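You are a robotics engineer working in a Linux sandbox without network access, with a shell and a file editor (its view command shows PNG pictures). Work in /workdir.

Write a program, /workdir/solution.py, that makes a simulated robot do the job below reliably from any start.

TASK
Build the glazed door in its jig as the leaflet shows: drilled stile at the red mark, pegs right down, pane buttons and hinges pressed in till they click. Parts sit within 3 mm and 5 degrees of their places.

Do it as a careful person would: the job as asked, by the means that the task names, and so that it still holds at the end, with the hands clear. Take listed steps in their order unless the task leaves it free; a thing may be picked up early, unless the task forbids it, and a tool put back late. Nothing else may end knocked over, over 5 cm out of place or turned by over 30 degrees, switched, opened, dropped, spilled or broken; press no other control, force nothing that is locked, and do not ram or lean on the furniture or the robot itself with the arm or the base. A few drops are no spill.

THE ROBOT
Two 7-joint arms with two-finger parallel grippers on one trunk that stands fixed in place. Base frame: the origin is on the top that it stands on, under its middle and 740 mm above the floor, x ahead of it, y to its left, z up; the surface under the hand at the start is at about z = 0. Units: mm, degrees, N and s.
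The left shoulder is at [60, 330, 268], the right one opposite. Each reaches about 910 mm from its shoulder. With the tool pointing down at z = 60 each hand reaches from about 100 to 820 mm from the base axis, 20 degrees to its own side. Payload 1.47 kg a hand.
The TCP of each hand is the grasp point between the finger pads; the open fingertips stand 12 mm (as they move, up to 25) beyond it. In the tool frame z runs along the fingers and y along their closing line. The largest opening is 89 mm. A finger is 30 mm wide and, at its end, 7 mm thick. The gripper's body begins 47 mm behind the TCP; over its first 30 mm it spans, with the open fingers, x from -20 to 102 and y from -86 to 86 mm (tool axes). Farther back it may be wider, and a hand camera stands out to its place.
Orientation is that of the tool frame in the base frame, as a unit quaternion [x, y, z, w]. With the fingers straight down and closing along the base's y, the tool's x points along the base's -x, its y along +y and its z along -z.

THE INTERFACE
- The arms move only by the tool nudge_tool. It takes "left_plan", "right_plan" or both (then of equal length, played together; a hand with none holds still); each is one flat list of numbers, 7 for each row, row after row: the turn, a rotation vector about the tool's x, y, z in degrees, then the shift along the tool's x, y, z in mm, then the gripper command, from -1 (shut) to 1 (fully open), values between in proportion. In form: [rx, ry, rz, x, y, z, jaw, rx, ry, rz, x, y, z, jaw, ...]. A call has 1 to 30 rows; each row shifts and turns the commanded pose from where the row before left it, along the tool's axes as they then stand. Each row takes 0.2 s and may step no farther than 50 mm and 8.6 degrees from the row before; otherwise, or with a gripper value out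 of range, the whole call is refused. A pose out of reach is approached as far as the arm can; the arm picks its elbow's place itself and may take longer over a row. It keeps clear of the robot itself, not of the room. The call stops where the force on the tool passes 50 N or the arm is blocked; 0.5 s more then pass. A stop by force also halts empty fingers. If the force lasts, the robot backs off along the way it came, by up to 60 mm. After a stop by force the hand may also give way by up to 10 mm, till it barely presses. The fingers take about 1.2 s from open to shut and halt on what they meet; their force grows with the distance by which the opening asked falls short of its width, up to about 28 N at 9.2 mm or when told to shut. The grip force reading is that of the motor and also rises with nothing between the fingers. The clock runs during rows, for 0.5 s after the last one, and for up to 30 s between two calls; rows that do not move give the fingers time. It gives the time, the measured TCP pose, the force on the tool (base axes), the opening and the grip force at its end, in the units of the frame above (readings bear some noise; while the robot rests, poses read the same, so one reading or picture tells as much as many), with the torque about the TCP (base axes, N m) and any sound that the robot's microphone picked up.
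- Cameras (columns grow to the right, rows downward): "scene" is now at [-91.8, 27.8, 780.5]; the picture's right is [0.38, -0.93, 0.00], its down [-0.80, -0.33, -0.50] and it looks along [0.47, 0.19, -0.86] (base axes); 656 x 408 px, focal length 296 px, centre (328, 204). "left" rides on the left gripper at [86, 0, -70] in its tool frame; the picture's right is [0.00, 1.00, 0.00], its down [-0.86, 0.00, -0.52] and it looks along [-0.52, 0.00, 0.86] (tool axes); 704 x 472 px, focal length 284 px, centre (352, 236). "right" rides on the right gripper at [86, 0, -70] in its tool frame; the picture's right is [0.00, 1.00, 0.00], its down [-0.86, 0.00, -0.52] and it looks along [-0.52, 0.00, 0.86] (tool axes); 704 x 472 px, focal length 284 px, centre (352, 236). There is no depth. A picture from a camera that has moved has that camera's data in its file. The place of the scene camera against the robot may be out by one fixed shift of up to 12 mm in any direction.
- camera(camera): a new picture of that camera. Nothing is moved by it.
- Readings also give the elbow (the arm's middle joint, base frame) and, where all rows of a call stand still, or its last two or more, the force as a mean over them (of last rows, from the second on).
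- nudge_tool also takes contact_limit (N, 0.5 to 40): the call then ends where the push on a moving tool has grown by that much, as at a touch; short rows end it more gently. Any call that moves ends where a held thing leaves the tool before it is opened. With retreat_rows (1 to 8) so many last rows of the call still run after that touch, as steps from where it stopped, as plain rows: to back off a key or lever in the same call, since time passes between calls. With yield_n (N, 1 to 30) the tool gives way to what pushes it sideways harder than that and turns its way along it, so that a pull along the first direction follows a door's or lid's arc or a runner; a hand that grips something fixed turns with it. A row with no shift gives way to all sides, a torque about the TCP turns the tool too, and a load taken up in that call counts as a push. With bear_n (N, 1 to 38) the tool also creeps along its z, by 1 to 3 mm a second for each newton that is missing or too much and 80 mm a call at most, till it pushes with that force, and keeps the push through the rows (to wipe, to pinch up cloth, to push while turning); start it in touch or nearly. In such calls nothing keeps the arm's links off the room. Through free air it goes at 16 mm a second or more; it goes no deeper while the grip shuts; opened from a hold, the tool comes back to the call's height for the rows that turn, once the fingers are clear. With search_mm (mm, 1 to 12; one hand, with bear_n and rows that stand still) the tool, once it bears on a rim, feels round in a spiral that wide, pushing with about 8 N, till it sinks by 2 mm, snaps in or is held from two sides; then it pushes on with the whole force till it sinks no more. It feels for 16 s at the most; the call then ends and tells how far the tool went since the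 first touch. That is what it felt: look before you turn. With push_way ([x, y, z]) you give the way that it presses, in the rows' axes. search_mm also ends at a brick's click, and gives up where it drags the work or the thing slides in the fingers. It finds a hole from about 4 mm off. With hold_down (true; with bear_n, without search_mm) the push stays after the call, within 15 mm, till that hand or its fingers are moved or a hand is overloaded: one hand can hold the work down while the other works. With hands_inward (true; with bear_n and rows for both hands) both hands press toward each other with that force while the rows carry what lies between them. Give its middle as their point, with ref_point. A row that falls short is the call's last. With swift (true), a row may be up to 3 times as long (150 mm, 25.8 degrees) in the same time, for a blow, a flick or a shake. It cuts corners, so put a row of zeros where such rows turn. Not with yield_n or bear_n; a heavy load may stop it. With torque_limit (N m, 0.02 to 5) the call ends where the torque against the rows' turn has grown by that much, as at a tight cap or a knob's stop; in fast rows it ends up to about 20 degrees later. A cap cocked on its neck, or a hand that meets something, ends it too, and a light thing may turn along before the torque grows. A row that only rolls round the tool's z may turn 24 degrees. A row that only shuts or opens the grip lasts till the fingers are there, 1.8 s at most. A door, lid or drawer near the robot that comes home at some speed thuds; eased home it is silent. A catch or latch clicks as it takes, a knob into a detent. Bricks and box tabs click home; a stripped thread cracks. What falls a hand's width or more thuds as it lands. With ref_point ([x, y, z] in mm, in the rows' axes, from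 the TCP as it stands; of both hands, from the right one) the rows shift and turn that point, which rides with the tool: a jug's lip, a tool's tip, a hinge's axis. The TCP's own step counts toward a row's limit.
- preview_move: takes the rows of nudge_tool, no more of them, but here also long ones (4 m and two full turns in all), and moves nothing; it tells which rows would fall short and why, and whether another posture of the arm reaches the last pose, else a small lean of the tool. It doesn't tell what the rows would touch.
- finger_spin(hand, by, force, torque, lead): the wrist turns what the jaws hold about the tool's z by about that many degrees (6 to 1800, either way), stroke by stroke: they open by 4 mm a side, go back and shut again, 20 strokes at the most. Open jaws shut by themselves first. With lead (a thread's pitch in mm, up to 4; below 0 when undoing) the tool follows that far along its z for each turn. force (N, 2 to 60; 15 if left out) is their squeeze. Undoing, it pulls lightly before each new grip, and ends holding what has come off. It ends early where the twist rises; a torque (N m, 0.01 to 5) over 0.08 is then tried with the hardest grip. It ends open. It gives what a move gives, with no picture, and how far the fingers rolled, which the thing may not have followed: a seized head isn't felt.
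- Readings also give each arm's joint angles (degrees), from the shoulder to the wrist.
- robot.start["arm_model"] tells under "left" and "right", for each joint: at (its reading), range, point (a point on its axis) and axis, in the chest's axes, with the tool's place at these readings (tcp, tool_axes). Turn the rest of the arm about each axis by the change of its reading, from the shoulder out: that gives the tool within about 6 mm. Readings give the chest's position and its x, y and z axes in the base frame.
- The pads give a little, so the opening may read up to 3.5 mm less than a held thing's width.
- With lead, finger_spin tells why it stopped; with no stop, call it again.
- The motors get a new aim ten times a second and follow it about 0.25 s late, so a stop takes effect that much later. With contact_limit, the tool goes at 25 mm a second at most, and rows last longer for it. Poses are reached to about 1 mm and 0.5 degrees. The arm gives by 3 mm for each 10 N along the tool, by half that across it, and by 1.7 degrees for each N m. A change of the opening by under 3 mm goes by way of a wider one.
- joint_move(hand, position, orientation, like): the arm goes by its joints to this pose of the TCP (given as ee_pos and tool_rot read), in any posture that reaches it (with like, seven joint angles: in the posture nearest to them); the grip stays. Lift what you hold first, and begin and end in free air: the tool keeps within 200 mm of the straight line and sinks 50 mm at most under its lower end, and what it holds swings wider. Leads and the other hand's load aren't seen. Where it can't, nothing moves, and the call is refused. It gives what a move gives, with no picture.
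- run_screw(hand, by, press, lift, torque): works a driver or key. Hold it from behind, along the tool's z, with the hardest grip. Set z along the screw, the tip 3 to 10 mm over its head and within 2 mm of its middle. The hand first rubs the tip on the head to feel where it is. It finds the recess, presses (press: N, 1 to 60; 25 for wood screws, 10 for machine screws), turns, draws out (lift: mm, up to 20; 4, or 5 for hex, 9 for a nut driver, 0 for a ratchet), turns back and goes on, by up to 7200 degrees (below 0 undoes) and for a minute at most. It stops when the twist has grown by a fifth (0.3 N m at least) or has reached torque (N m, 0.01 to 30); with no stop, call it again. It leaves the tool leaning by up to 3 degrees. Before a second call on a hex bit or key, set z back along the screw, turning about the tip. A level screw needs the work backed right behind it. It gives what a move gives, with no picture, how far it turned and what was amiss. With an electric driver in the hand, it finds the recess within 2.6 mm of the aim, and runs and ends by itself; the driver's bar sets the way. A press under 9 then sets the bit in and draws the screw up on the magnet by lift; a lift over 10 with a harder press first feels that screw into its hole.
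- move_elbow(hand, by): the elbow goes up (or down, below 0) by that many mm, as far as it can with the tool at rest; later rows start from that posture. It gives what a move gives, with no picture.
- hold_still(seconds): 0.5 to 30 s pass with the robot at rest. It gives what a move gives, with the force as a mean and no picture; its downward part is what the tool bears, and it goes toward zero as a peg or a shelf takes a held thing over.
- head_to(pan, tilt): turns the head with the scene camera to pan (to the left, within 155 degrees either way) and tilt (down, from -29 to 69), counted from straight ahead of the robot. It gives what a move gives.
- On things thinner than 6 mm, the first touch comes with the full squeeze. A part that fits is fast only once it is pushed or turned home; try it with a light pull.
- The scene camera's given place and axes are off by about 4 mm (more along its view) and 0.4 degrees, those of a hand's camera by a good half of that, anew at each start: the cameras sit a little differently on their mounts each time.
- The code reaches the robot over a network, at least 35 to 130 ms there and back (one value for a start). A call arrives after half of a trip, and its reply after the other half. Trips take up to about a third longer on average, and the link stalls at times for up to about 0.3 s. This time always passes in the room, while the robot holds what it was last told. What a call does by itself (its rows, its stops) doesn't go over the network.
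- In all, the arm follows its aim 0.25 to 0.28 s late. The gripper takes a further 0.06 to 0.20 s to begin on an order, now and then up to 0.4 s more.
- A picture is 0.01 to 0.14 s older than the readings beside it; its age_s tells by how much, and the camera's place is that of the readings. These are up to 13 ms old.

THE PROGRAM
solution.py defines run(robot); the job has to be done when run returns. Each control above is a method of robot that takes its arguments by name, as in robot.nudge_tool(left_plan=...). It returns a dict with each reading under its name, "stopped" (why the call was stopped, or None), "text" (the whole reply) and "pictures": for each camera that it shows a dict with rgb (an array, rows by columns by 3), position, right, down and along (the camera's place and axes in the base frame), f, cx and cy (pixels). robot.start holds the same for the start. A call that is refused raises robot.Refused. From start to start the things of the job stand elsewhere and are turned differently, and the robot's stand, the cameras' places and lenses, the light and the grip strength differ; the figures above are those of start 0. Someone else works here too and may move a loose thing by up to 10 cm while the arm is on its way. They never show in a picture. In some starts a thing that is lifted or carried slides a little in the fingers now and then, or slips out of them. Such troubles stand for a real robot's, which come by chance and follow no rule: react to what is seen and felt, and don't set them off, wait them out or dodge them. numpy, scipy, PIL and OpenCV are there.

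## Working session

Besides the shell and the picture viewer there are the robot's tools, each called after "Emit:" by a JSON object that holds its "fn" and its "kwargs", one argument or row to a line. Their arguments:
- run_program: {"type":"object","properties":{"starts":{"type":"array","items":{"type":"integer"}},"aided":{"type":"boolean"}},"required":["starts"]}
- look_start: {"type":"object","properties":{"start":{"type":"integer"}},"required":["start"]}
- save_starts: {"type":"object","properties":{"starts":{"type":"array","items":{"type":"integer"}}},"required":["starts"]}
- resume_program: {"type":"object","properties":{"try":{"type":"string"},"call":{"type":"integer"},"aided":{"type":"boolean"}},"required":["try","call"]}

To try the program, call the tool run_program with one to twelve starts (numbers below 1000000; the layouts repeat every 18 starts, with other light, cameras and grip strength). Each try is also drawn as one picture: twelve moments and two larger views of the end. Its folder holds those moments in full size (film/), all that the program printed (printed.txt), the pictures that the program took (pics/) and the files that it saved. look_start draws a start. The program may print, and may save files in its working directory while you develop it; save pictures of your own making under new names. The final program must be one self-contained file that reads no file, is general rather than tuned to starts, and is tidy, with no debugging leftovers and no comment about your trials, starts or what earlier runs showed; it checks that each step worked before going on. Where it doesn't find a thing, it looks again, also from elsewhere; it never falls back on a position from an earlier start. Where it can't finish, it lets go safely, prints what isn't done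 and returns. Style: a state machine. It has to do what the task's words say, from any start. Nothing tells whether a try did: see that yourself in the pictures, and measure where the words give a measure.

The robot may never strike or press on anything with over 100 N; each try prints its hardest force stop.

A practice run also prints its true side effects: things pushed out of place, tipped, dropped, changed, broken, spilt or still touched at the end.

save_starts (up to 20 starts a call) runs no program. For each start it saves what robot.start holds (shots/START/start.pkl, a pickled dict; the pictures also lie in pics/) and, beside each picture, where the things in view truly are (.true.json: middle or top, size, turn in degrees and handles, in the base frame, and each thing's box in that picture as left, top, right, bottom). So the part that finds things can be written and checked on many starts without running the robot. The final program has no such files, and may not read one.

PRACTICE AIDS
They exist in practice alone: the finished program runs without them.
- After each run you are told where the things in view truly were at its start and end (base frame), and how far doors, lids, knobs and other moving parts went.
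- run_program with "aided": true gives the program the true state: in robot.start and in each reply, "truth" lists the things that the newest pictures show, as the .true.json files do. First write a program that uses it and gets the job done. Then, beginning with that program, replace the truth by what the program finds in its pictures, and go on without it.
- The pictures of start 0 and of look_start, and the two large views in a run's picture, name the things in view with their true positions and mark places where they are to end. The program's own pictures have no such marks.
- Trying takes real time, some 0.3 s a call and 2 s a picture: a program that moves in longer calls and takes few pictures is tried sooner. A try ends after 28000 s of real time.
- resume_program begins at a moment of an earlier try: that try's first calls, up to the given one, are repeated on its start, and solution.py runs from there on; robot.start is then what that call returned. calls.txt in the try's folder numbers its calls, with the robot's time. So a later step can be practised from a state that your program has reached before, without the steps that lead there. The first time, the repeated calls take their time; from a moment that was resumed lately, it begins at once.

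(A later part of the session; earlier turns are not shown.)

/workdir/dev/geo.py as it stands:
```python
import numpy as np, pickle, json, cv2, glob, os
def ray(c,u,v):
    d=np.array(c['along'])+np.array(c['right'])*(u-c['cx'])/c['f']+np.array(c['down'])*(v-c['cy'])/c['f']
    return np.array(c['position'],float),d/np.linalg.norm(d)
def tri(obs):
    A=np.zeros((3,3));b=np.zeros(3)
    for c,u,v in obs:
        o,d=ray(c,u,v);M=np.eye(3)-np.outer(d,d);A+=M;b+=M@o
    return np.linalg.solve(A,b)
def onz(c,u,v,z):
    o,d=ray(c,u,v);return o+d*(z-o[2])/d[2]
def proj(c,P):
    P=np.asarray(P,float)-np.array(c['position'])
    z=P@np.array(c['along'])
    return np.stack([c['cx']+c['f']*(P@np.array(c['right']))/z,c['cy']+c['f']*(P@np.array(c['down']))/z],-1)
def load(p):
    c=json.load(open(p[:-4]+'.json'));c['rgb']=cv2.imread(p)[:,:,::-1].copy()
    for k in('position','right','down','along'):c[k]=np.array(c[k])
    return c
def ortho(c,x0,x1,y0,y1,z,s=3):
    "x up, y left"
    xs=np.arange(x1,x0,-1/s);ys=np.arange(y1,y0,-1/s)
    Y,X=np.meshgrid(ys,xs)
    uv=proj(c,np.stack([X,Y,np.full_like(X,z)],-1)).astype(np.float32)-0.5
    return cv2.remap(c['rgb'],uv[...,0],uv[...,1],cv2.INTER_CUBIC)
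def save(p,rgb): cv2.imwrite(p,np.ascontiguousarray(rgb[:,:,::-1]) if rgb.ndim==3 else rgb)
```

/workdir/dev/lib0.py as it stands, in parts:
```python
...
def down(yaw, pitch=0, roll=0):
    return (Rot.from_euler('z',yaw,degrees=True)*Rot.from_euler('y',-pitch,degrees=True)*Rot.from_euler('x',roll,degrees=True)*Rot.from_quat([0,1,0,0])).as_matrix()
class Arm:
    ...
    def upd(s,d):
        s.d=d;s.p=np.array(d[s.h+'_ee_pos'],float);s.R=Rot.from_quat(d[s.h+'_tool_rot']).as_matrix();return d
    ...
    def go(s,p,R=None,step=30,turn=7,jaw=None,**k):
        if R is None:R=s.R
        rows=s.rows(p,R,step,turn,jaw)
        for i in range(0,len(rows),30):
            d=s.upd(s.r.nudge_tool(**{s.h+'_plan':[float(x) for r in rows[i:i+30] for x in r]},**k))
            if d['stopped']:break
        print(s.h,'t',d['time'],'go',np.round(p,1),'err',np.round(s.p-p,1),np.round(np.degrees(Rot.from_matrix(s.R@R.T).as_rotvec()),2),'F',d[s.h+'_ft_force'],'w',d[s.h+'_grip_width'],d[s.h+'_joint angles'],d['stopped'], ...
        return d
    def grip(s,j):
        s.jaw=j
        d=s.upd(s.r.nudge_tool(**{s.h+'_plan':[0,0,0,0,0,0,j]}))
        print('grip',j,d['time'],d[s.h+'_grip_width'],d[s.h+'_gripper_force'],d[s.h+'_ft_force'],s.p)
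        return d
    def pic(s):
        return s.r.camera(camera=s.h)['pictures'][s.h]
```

View /workdir/view/leaf0.png

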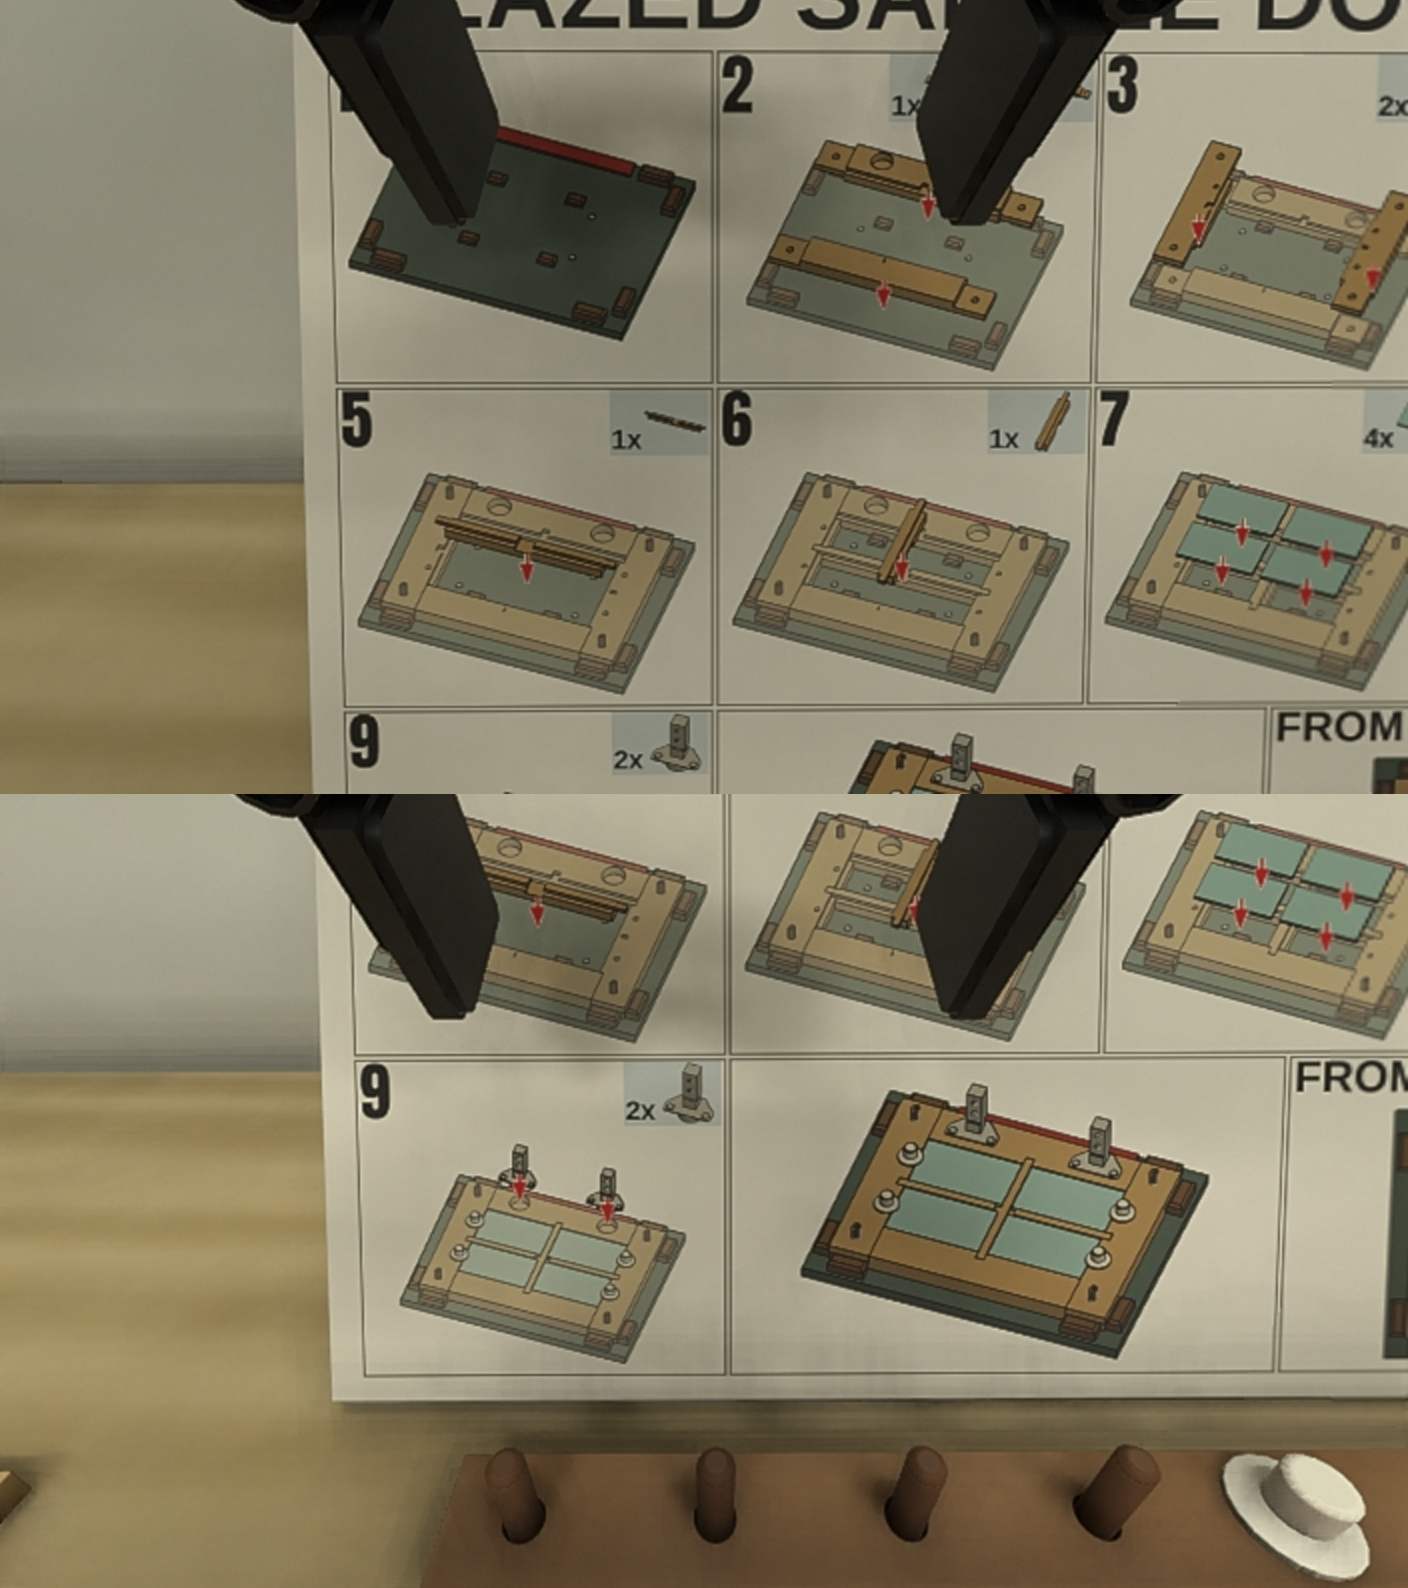

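View /workdir/view/leaf1.png

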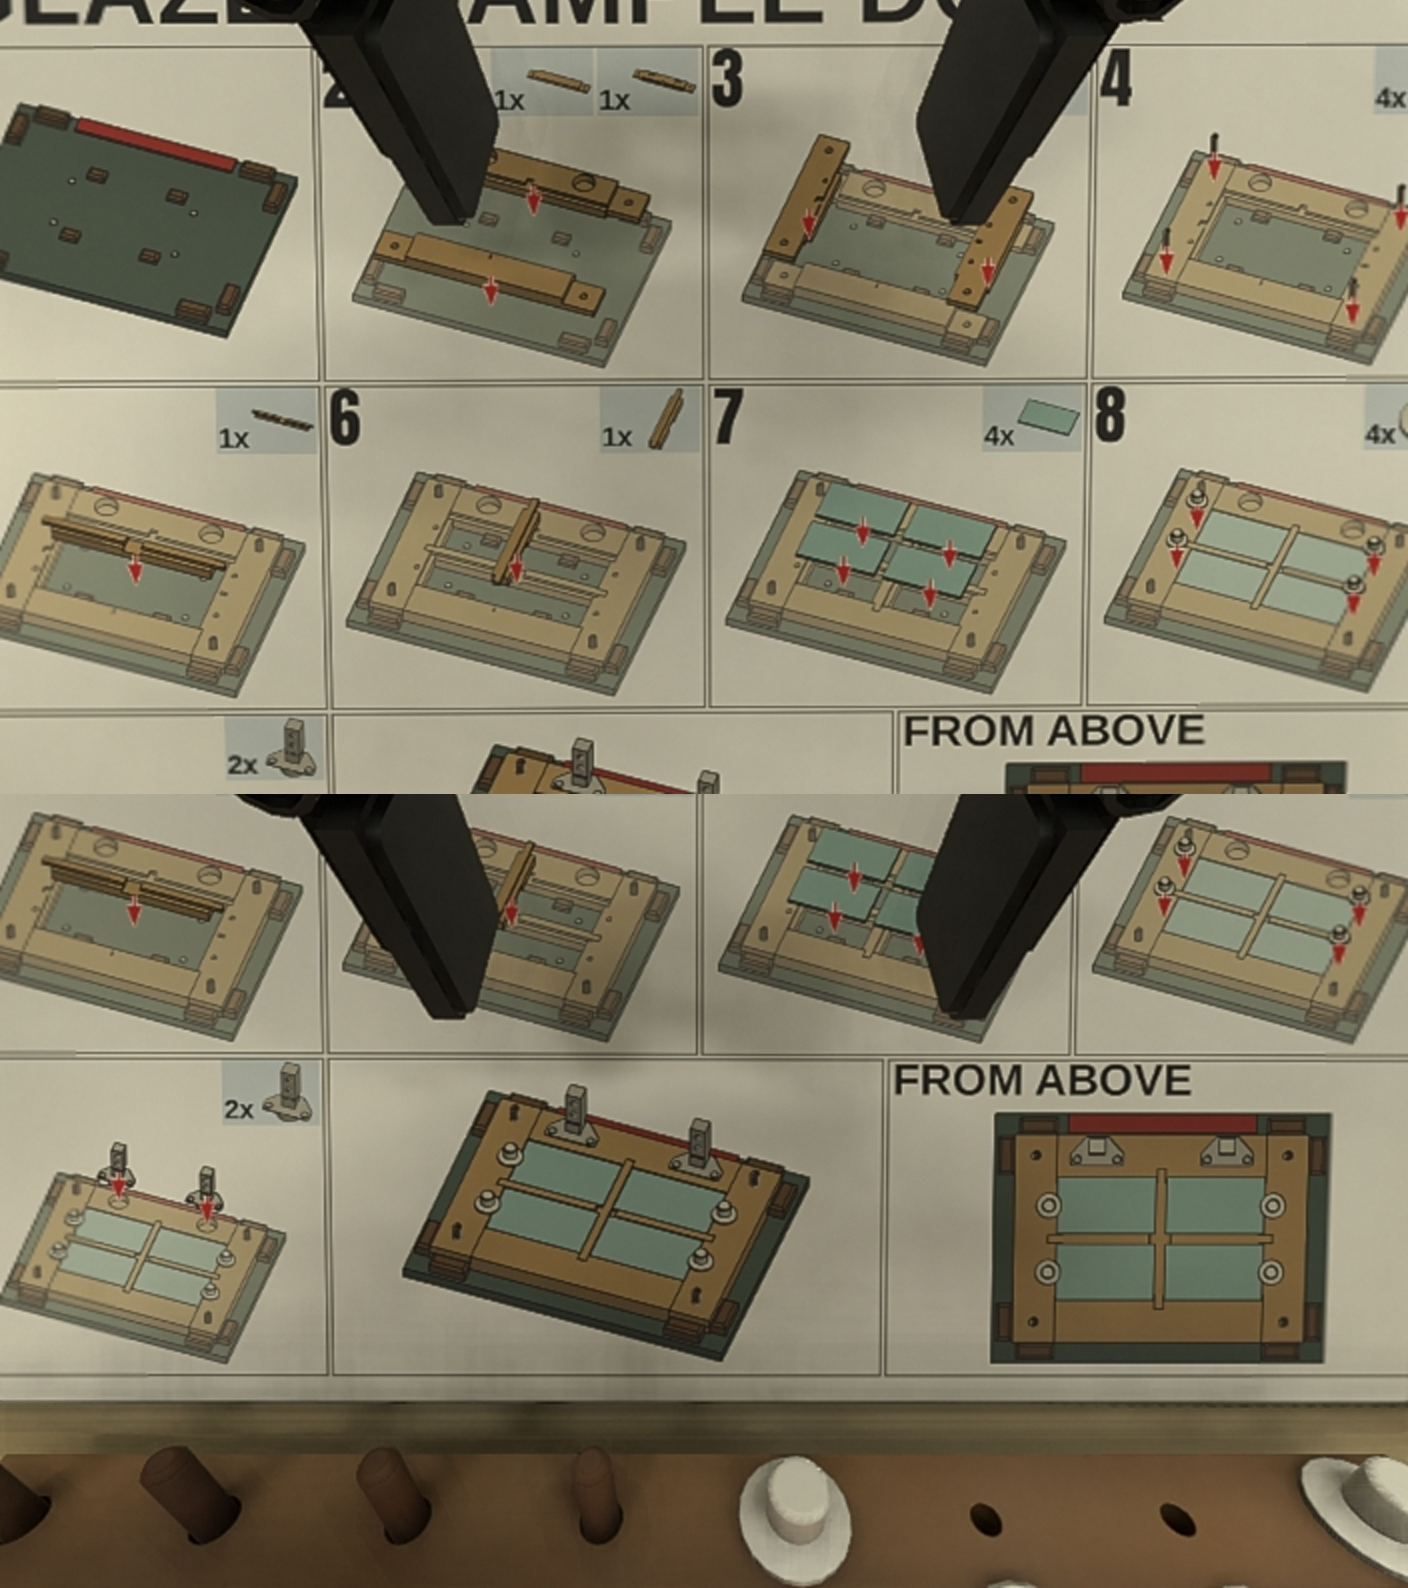

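View /workdir/view/leaf2.png

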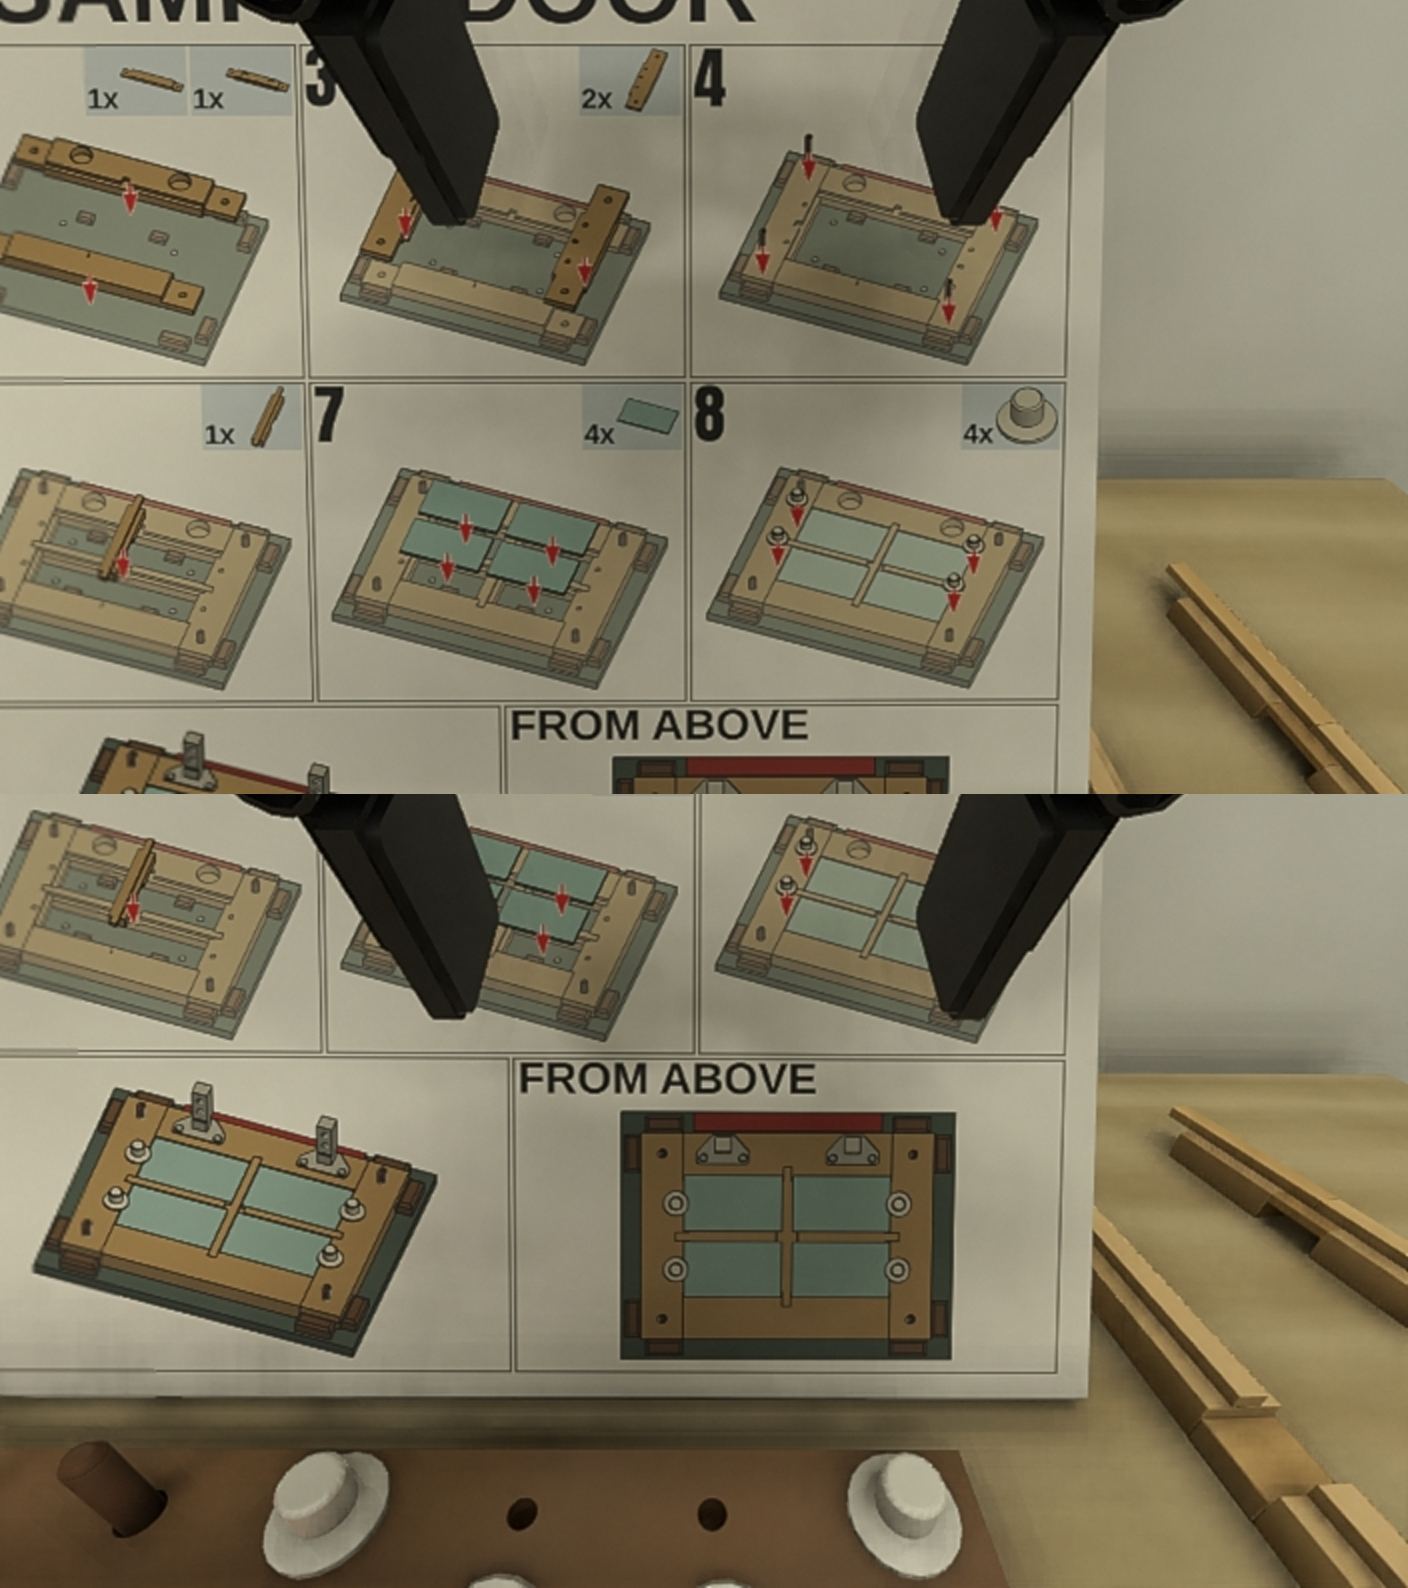

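```bash
cd /workdir/dev; cat > show.py <<'E'
import sys
from geo import *
# show.py run scale cols ids...
run=glob.glob(f'../runs/{sys.argv[1]}*')[0];sc=float(sys.argv[2]);cols=int(sys.argv[3])
ims=[]
for k in sys.argv[4:]:
    crop=None
    if ':' in k: k,crop=k.split(':');crop=[int(x) for x in crop.split(',')]
    p=sorted(glob.glob(f'{run}/pics/{int(k):03d}_*.png'))[0]
    im=load(p)['rgb']
    if crop: im=im[crop[1]:crop[3],crop[0]:crop[2]]
    im=cv2.resize(im,None,fx=sc,fy=sc,interpolation=cv2.INTER_CUBIC if sc>1 else cv2.INTER_AREA)
    cv2.putText(im,k,(3,16),0,0.6,(255,0,0),2);ims.append(im)
H=max(i.shape[0] for i in ims);W=max(i.shape[1] for i in ims)
ims=[np.pad(i,((0,H-i.shape[0]),(0,W-i.shape[1]),(0,0))) for i in ims]
while len(ims)%cols: ims.append(ims[0]*0)
save('../view/v.png',np.vstack([np.hstack(ims[i:i+cols]) for i in range(0,len(ims),cols)]))
E
python3 show.py 003 1 2 19 21 23 26 28 33 37 39
```

```text
(no output)
```

View /workdir/view/v.png

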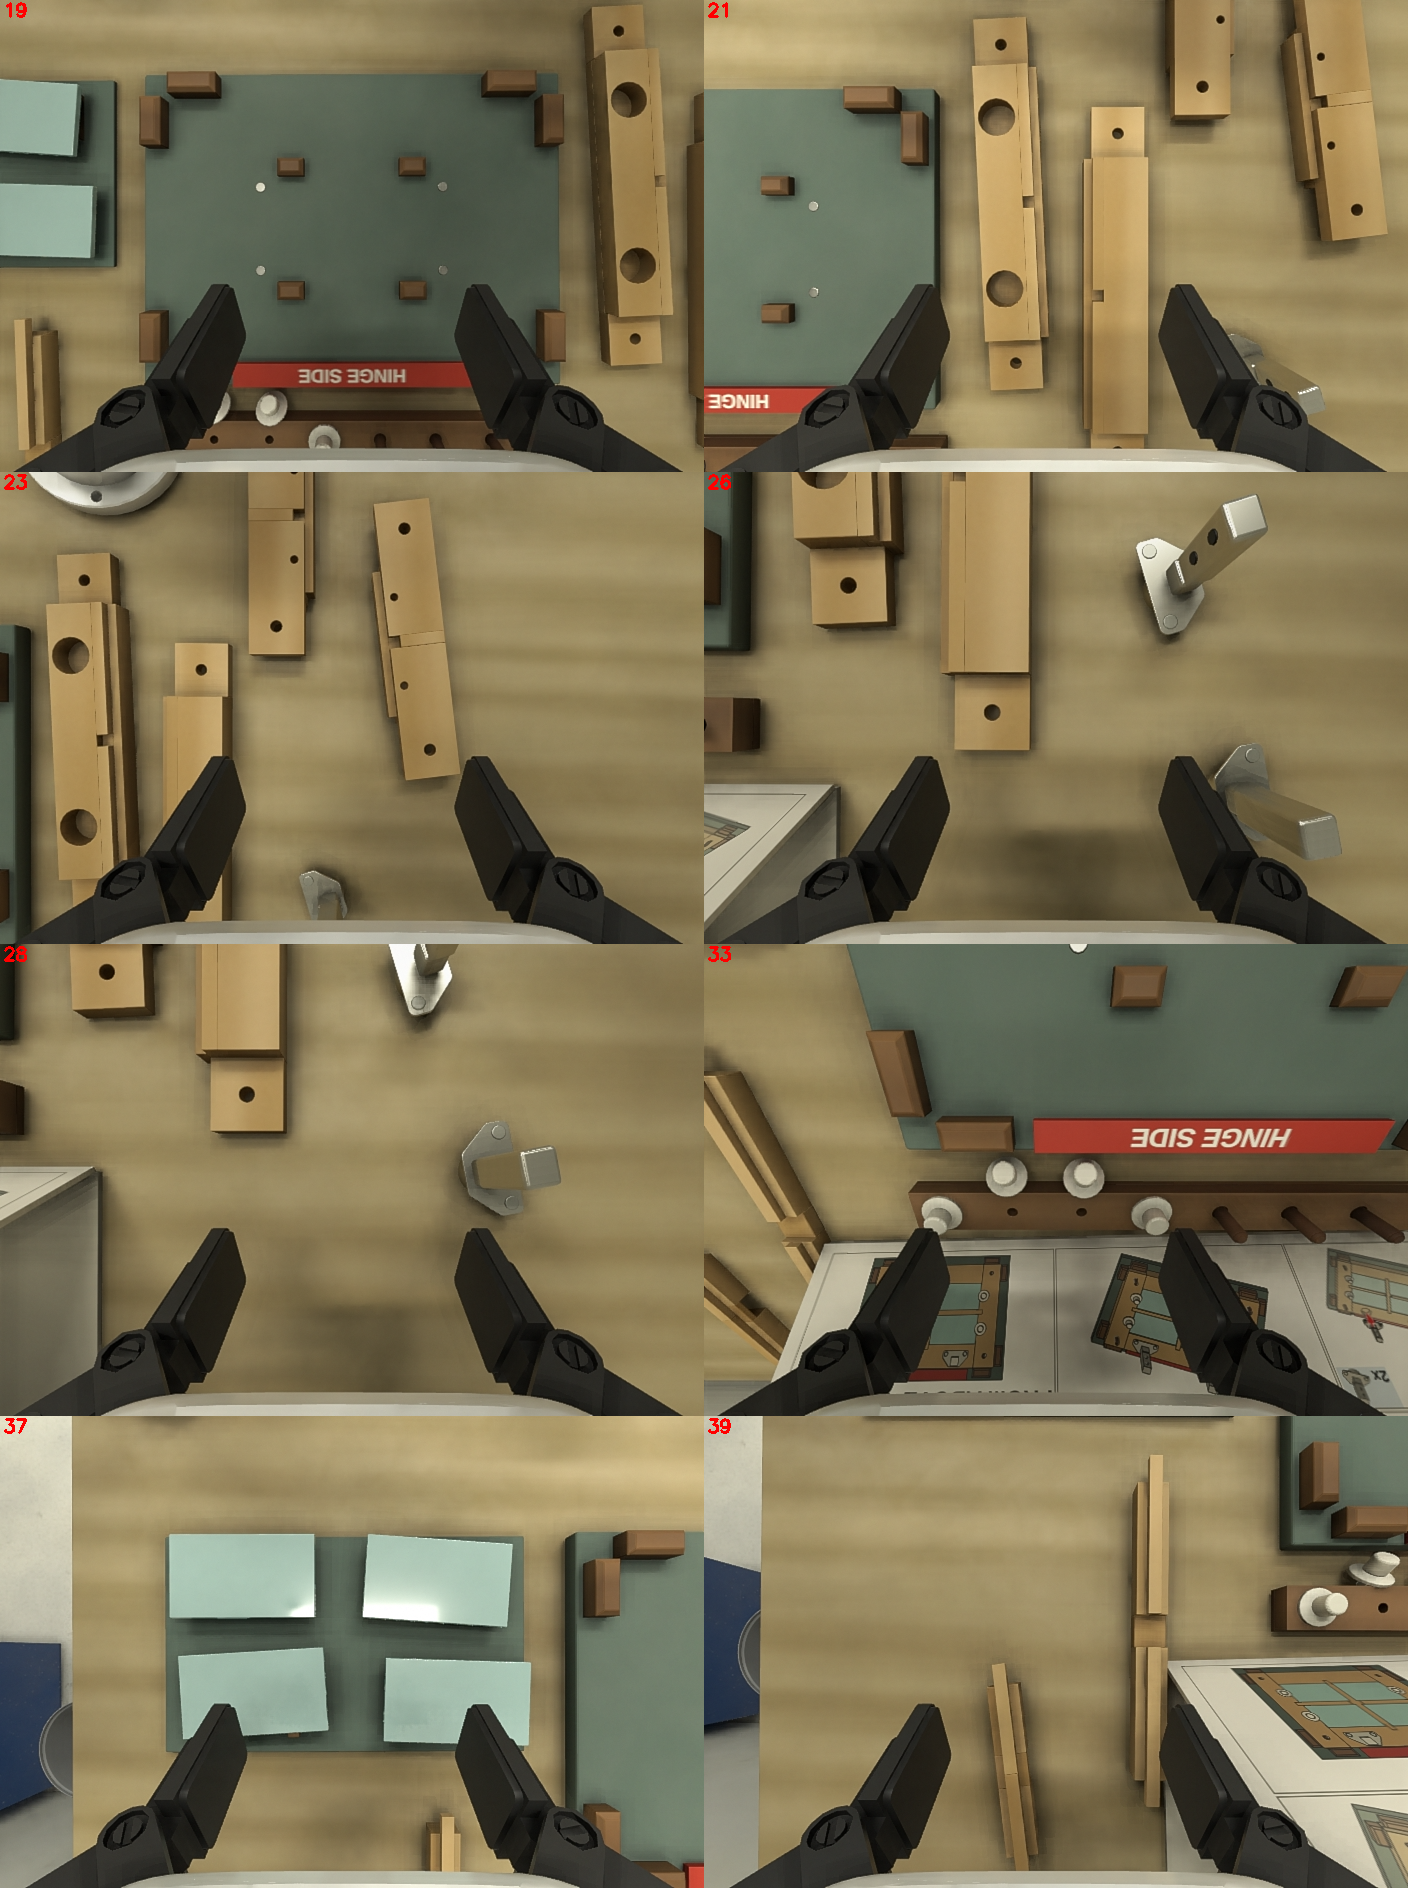

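```bash
cd /workdir/dev; cat > k0.py <<'E'
from geo import *
from scipy.spatial.transform import Rotation as Rot
np.set_printoptions(suppress=True,precision=2,linewidth=200)
for s in (0,7):
  d=pickle.load(open(f'../shots/{s}/start.pkl','rb'))
  for h in('left','right'):
    m=d['arm_model'][h];T=np.eye(4)
    print(h)
    for i in range(7):
        p=np.array(m['point'][i]);a=np.array(m['axis'][i])
        if s==0:print(T[:3,:3]@p+T[:3,3],T[:3,:3]@a)
        E=np.eye(4);E[:3,:3]=Rot.from_rotvec(-a*np.radians(m['at'][i])).as_matrix();E[:3,3]=p-E[:3,:3]@p;T=T@E
    print(T[:3,:3]@m['tcp']+T[:3,3],(T[:3,:3]@np.array(m['tool_axes']).T).T.ravel())
E
python3 k0.py
```

```text
left
[ 60. 330.   0.] [ 0.  0. -1.]
[ 60. 330.   0.] [-0.  1.  0.]
[ 60.04 329.98 292.97] [-0.  0. -1.]
[112.58 329.95 293.03] [-0.  1.  0.]
[ 35.11 329.92 635.49] [ 0.  0. -1.]
[ 35.11 329.92 635.49] [-0.  1.  0.]
[-40.92 329.9  732.45] [ 0.  0. -1.]
[-40.96 329.87 882.25] [-1. -0. -0.  0. -1. -0. -0. -0.  1.]
right
[  60. -330.    0.] [0. 0. 1.]
[  60. -330.    0.] [-0.  1.  0.]
[  59.99 -330.05  293.01] [ 0. -0.  1.]
[ 112.52 -330.    293.06] [-0.  1. -0.]
[  35.09 -330.03  635.54] [ 0. -0.  1.]
[  35.09 -330.03  635.54] [-0.  1.  0.]
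[ -40.98 -330.    732.56] [ 0. -0.  1.]
[ -40.96 -329.99  882.36] [-1. -0.  0.  0. -1. -0.  0. -0.  1.]
left
[-41.22 330.   882.31] [-1. -0.  0.  0. -1. -0.  0. -0.  1.]
right
[ -41.13 -329.94  882.24] [-1. -0.  0.  0. -1.  0.  0.  0.  1.]
```

```bash
cd /workdir; cat > dev/kin0.py <<'E'
SHOULDER={'left':np.array([60,330,268.]),'right':np.array([60,-330,268.])}
LO=np.array([-175,-116,-175,-3,-175,-95,-175.]);HI=np.array([175,118,175,181,175,178,175.])
MIRROR={'left':np.array([-1,1,-1,1,-1,1,-1.]),'right':np.ones(7)}
UP=np.array([52.5,0,293]);FORE=np.array([-77.5,0,342.5]);HAND=np.array([-76,0,246.8])
def rz(a):
    a=np.radians(a);c,s=np.cos(a),np.sin(a);o=np.zeros_like(c)
    return np.stack([c,-s,o,s,c,o,o,o,o+1],-1).reshape(np.shape(a)+(3,3))
def ry(a):
    a=np.radians(a);c,s=np.cos(a),np.sin(a);o=np.zeros_like(c)
    return np.stack([c,o,s,o,o+1,o,-s,o,c],-1).reshape(np.shape(a)+(3,3))
def wrap(a): return (a+180)%360-180
def atan(y,x): return np.degrees(np.arctan2(y,x))
def fk(h,q):
    q=(np.asarray(q)*MIRROR[h]).T
    R3=rz(q[0])@ry(q[1])@rz(q[2]);R4=R3@ry(q[3]);R6=R4@rz(q[4])@ry(q[5])
    E=SHOULDER[h]+R3@UP;W=E+R4@FORE
    return W+R6@HAND,R6@rz(q[6]+180),E,W
def ik(h,p,R):
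    q7=np.tile(np.arange(-170,171,2.),2);sg=np.repeat([1,-1],len(q7)//2)
    R6=R@rz(-q7-180);n=p-R6@HAND-SHOULDER[h];d=np.linalg.norm(n,axis=1);n/=d[:,None]
    with np.errstate(invalid='ignore'):
        q4=22.91+np.degrees(np.arccos((d*d-UP@UP-FORE@FORE)/(2*np.sqrt((UP@UP)*(FORE@FORE)))))
        w=UP+ry(q4)@FORE;n6=np.einsum('nji,nj->ni',R6,n)
        q6=wrap(atan(-n6[:,0],n6[:,2])+sg*np.degrees(np.arccos(np.cos(np.radians(q4-atan(w[:,0],w[:,2])))/np.hypot(n6[:,0],n6[:,2]))))
        R5=R6@ry(-q6);a=R5[:,:,2];y=np.cross(n,a);y/=np.linalg.norm(y,axis=1)[:,None]
        R4=np.stack([np.cross(y,a),y,a],-1);R3=R4@ry(-q4);M=R4.transpose(0,2,1)@R5
        q=np.stack([atan(R3[:,1,2],R3[:,0,2]),np.degrees(np.arccos(R3[:,2,2])),atan(R3[:,2,1],-R3[:,2,0]),q4,atan(M[:,1,0],M[:,0,0]),q6,q7],-1)
    q2=q.copy();q2[:,[0,2]]=wrap(q[:,[0,2]]+180);q2[:,1]*=-1
    q=np.vstack([q,q2])*MIRROR[h]
    return q[((q>LO+3)&(q<HI-3)).all(1)]
def best(h,p,R):
    q=ik(h,np.array(p,float),R)
    if not len(q): return None
    return q[np.argmin(q[:,2]**2+0.5*q[:,4]**2+0.1*q[:,0]**2)]
def jm(A,p,R):
    q=best(A.h,p,R)
    if q is None: print('no ik',p);return None
    t0=time.time()
    try: d=A.upd(A.r.joint_move(hand=A.h,position=[float(x) for x in p],orientation=Rot.from_matrix(R).as_quat().tolist(),like=q.tolist()))
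    except A.r.Refused as e: print('REFUSED',np.round(p),np.round(q),e);return None
    qq=np.array(d[A.h+'_joint angles']);f=fk(A.h,qq)
    print(A.h,'t',d['time'],'real %.1f'%(time.time()-t0),'jm',np.round(p,1),'err',np.round(A.p-p,1),np.round(np.degrees(Rot.from_matrix(A.R@R.T).as_rotvec()),2),'q',np.round(q),'dq %.1f'%np.abs(qq-q).max(),'fk',np.round(f[0]-A.p,1),d['stopped'])
    return d
def look(A,target,dist,yaw,pitch,roll=0):
    T=down(yaw,pitch,roll);p=np.array(target,float)-T@(np.array([86,0,-70])+dist*np.array([-0.34,0,0.94]))
    if jm(A,p,T) is None: return
    d=A.upd(A.r.camera(camera=A.h)) if False else A.r.camera(camera=A.h)
    c=d['pictures'][A.h]
    print('  cam in tool',np.round(A.R.T@(c['position']-A.p),2),np.round(A.R.T@c['along'],4),np.round(A.R.T@c['right'],4),[k for k in d])
E
cat dev/lib0.py dev/kin0.py > solution.py; cat >> solution.py <<'E'
def run(robot):
    np.set_printoptions(suppress=True,linewidth=200)
    L=Arm(robot,'left');R=Arm(robot,'right')
    jm(R,[300,-380,300],down(90))
    J=[330,110,10]
    for a in [(260,0,-15),(260,90,-15),(260,-90,-15),(260,160,-15),(200,-135,0),(170,45,0),(170,-45,0)]: look(L,J,*a)
    for a in [(150,-60,0),(150,60,10)]: look(L,[250,230,10],*a)
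    for a in [(170,-90,15),(170,90,15),(170,-160,10),(170,-30,20)]: look(L,[490,500,40],*a)
    look(L,[490,500,20],220,-20,45)
    look(L,[490,500,20],220,45,45)
    for a in [(170,90,10),(170,-90,10),(170,-150,10)]: look(L,[230,560,10],*a)
    for a in [(170,90,10),(170,-90,10),(170,-150,10)]: look(L,[320,360,10],*a)
    for a in [(150,-90,0),(150,-45,10)]: look(L,[475,50,15],*a)
    jm(L,[300,420,300],down(-90))
    for a in [(260,0,-15),(260,90,-15),(260,-90,-15),(260,160,-15),(200,-135,0),(170,120,0),(170,-45,0)]: look(R,J,*a)
    for a in [(150,90,0),(150,65,20)]: look(R,[475,20,15],*a)
    for a in [(170,90,20),(170,0,20)]: look(R,[500,-170,10],*a)
    for a in [(170,90,35),(170,-90,20)]: look(R,[300,-200,10],*a)
    jm(R,[330,-200,150],down(90))
    for j in (0.5,0,-0.5,-0.8,-1,1):
        R.grip(j);R.pic()
    for i in range(4):
        R.go(R.p+[0,0,0]);print(R.p)
    for i in range(6):
        R.upd(robot.nudge_tool(right_plan=[0,0,0,0.3,0,0,1]));print(R.p,R.d['right_tool_rot'],R.d['time'])
    print(robot.camera(camera='right')['truth'][-3:])
E
```

```text
(no output)
```

Emit:
{"fn": "run_program", "kwargs": {
  "starts": [0],
  "aided": true
}}

```text
start 0: the program ran to its end; ended at 151 s after 98 calls; force stops 0; side effects: none; picture: runs/004_start0/film.png
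truly, at the start (base frame, mm): drilled hinge stile middle [296.0, 327.0, 9.0], turned -177.0 degrees; plain stile middle [363.0, 404.0, 9.0], turned 0.0 degrees; door rail middle [133.0, 468.0, 9.0], turned -180.0 degrees; door rail middle [222.0, 564.0, 9.0], turned 7.0 degrees; long glazing bar middle [505.0, -135.0, 9.0], turned -178.0 degrees; short glazing bar middle [593.0, -226.0, 9.0], turned 7.0 degrees; corner peg middle [490.0, 257.0, 21.0], turned -90.0 degrees; frosted pane middle [244.0, -144.0, 16.0], turned -94.0 degrees; corner peg middle [490.0, 215.0, 21.0], turned -90.0 degrees; frosted pane middle [241.0, -271.0, 16.0], turned -90.0 degrees; corner peg middle [490.0, 173.0, 21.0], turned -90.0 degrees; frosted pane middle [323.0, -132.0, 16.0], turned -92.0 degrees; corner peg middle [490.0, 131.0, 21.0], turned -90.0 degrees; frosted pane middle [317.0, -264.0, 16.0], turned -87.0 degrees; pane button middle [490.0, 89.0, 17.0], turned -90.0 degrees; pane button middle [467.0, 48.0, 10.0], turned 4.0 degrees
truly, at the end (base frame, mm): drilled hinge stile middle [296.0, 327.0, 9.0], turned -177.0 degrees; plain stile middle [363.0, 404.0, 9.0], turned 0.0 degrees; door rail middle [222.0, 564.0, 9.0], turned 7.0 degrees; long glazing bar middle [505.0, -135.0, 9.0], turned -178.0 degrees; short glazing bar middle [593.0, -226.0, 9.0], turned 7.0 degrees; frosted pane middle [244.0, -144.0, 16.0], turned -94.0 degrees; corner peg middle [490.0, 215.0, 21.0], turned -90.0 degrees; frosted pane middle [241.0, -271.0, 16.0], turned -90.0 degrees; corner peg middle [490.0, 173.0, 21.0], turned -90.0 degrees; frosted pane middle [323.0, -132.0, 16.0], turned -92.0 degrees; corner peg middle [490.0, 131.0, 21.0], turned -90.0 degrees; frosted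 pane middle [317.0, -264.0, 16.0], turned -87.0 degrees; pane button middle [490.0, 89.0, 17.0], turned -90.0 degrees; pane button middle [467.0, 48.0, 10.0], turned 4.0 degrees; pane button middle [467.0, 3.0, 10.0], turned -109.0 degrees; pane button middle [490.0, -37.0, 17.0], turned -90.0 degrees
 -0.3] [-0.13 -0.05  0.15] q [  7. -29.  -8. 171.  44.  47.  56.] dq 2.4 fk [ 0.2 -0.1  0.3] None
  cam in tool [ 86.35   0.19 -70.05] [-0.5172 -0.      0.856 ] [0.0007 1.     0.0004] ['stopped', 'text', 'taken', 'truth', 'pictures']
right t 131.9 real 1.9 jm [ 300.  -195.8  104. ] err [0.4 0.5 0.3] [-0.12  0.11  0.15] q [ 31. -16.   9. 155. -16.  55. -40.] dq 1.6 fk [-0.3  0.1 -0.1] None
  cam in tool [ 85.23  -0.   -69.68] [-0.5161  0.0005  0.8567] [ 0.0004  1.     -0.0003] ['stopped', 'text', 'taken', 'truth', 'pictures']
right t 135.7 real 2.5 jm [ 330 -200  150] err [ 0.1 -0.3  0.2] [-0.08 -0.08 -0.16] q [ 22. -28.   4. 157.   2.  51. 114.] dq 0.9 fk [-0.2 -0.  -0.1] None
grip 0.5 136.8 66.7 0.1 [-0.3, -0.1, -0.1] [ 330.  -200.3  150.1]
grip 0 138.0 44.7 0.0 [1.0, 0.5, 0.4] [ 330.  -200.3  150.1]
grip -0.5 139.2 21.9 0.2 [0.1, -1.1, -0.3] [ 330.  -200.3  150.1]
grip -0.8 140.5 8.0 0.1 [0.4, 0.3, -0.4] [ 330.  -200.3  150.1]
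grip -1 141.7 0.0 22.8 [0.2, 0.7, 0.4] [ 330.  -200.3  150.1]
grip 1 143.7 88.8 0.1 [-0.3, 0.8, 0.8] [ 330.  -200.2  150. ]
right t 144.5 go [ 330.  -200.2  150. ] err [ 0.  -0.1  0. ] [0. 0. 0.] F [0.0, -0.9, -0.1] w 88.8 [21.4, -28.3, 4.4, 157.0, 2.5, 51.2, 113.9] None []
[ 330.  -200.3  150. ]
right t 145.2 go [ 330.  -200.3  150. ] err [0. 0. 0.] [0. 0. 0.] F [0.1, 0.4, -0.2] w 88.8 [21.4, -28.3, 4.4, 157.0, 2.5, 51.2, 113.9] None []
[ 330.  -200.3  150. ]
right t 146.0 go [ 330.  -200.3  150. ] err [0. 0. 0.] [0. 0. 0.] F [1.1, 0.2, 0.3] w 88.8 [21.4, -28.3, 4.4, 157.0, 2.5, 51.2, 113.9] None []
[ 330.  -200.3  150. ]
right t 146.7 go [ 330.  -200.3  150. ] err [0. 0. 0.] [0. 0. 0.] F [0.3, 0.2, -0.2] w 88.8 [21.4, -28.3, 4.4, 157.0, 2.5, 51.2, 113.9] None []
[ 330.  -200.3  150. ]
[ 330.  -200.3  150. ] [-0.706, 0.708, -0.001, 0.0] 147.5
[ 330.  -200.3  150. ] [-0.706, 0.708, -0.001, 0.0] 148.2
[ 330.  -200.3  150. ] [-0.706, 0.708, -0.001, 0.0] 149.0
[ 330.4 -201.4  149.9] [-0.706, 0.708, -0.001, 0.0] 149.8
[ 330.4 -201.3  149.9] [-0.706, 0.708, -0.001, 0.0] 150.5
[ 330.4 -201.3  149.9] [-0.706, 0.708, -0.001, 0.0] 151.3
[{'name': 'pane button', 'centre': [490.0, 89.0, 17.0], 'size': [24.0, 24.0, 22.0], 'yaw': -90.0, 'tilt': 0, 'foot_top_z': [6.0, 28.0]}, {'name': 'pane button', 'centre': [467.0, 48.0, 10.0], 'size': [24.0, 24.0, 22.0], 'yaw': 4.0, 'tilt': 42, 'foot_top_z': [-6.0, 27.0]}, {'name': 'pane button', 'centre': [467.0, 3.0, 10.0], 'size': [24.0, 24.0, 22.0], 'yaw': -109.0, 'tilt': 40, 'foot_top_z': [-9.0, 29.0]}]
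```

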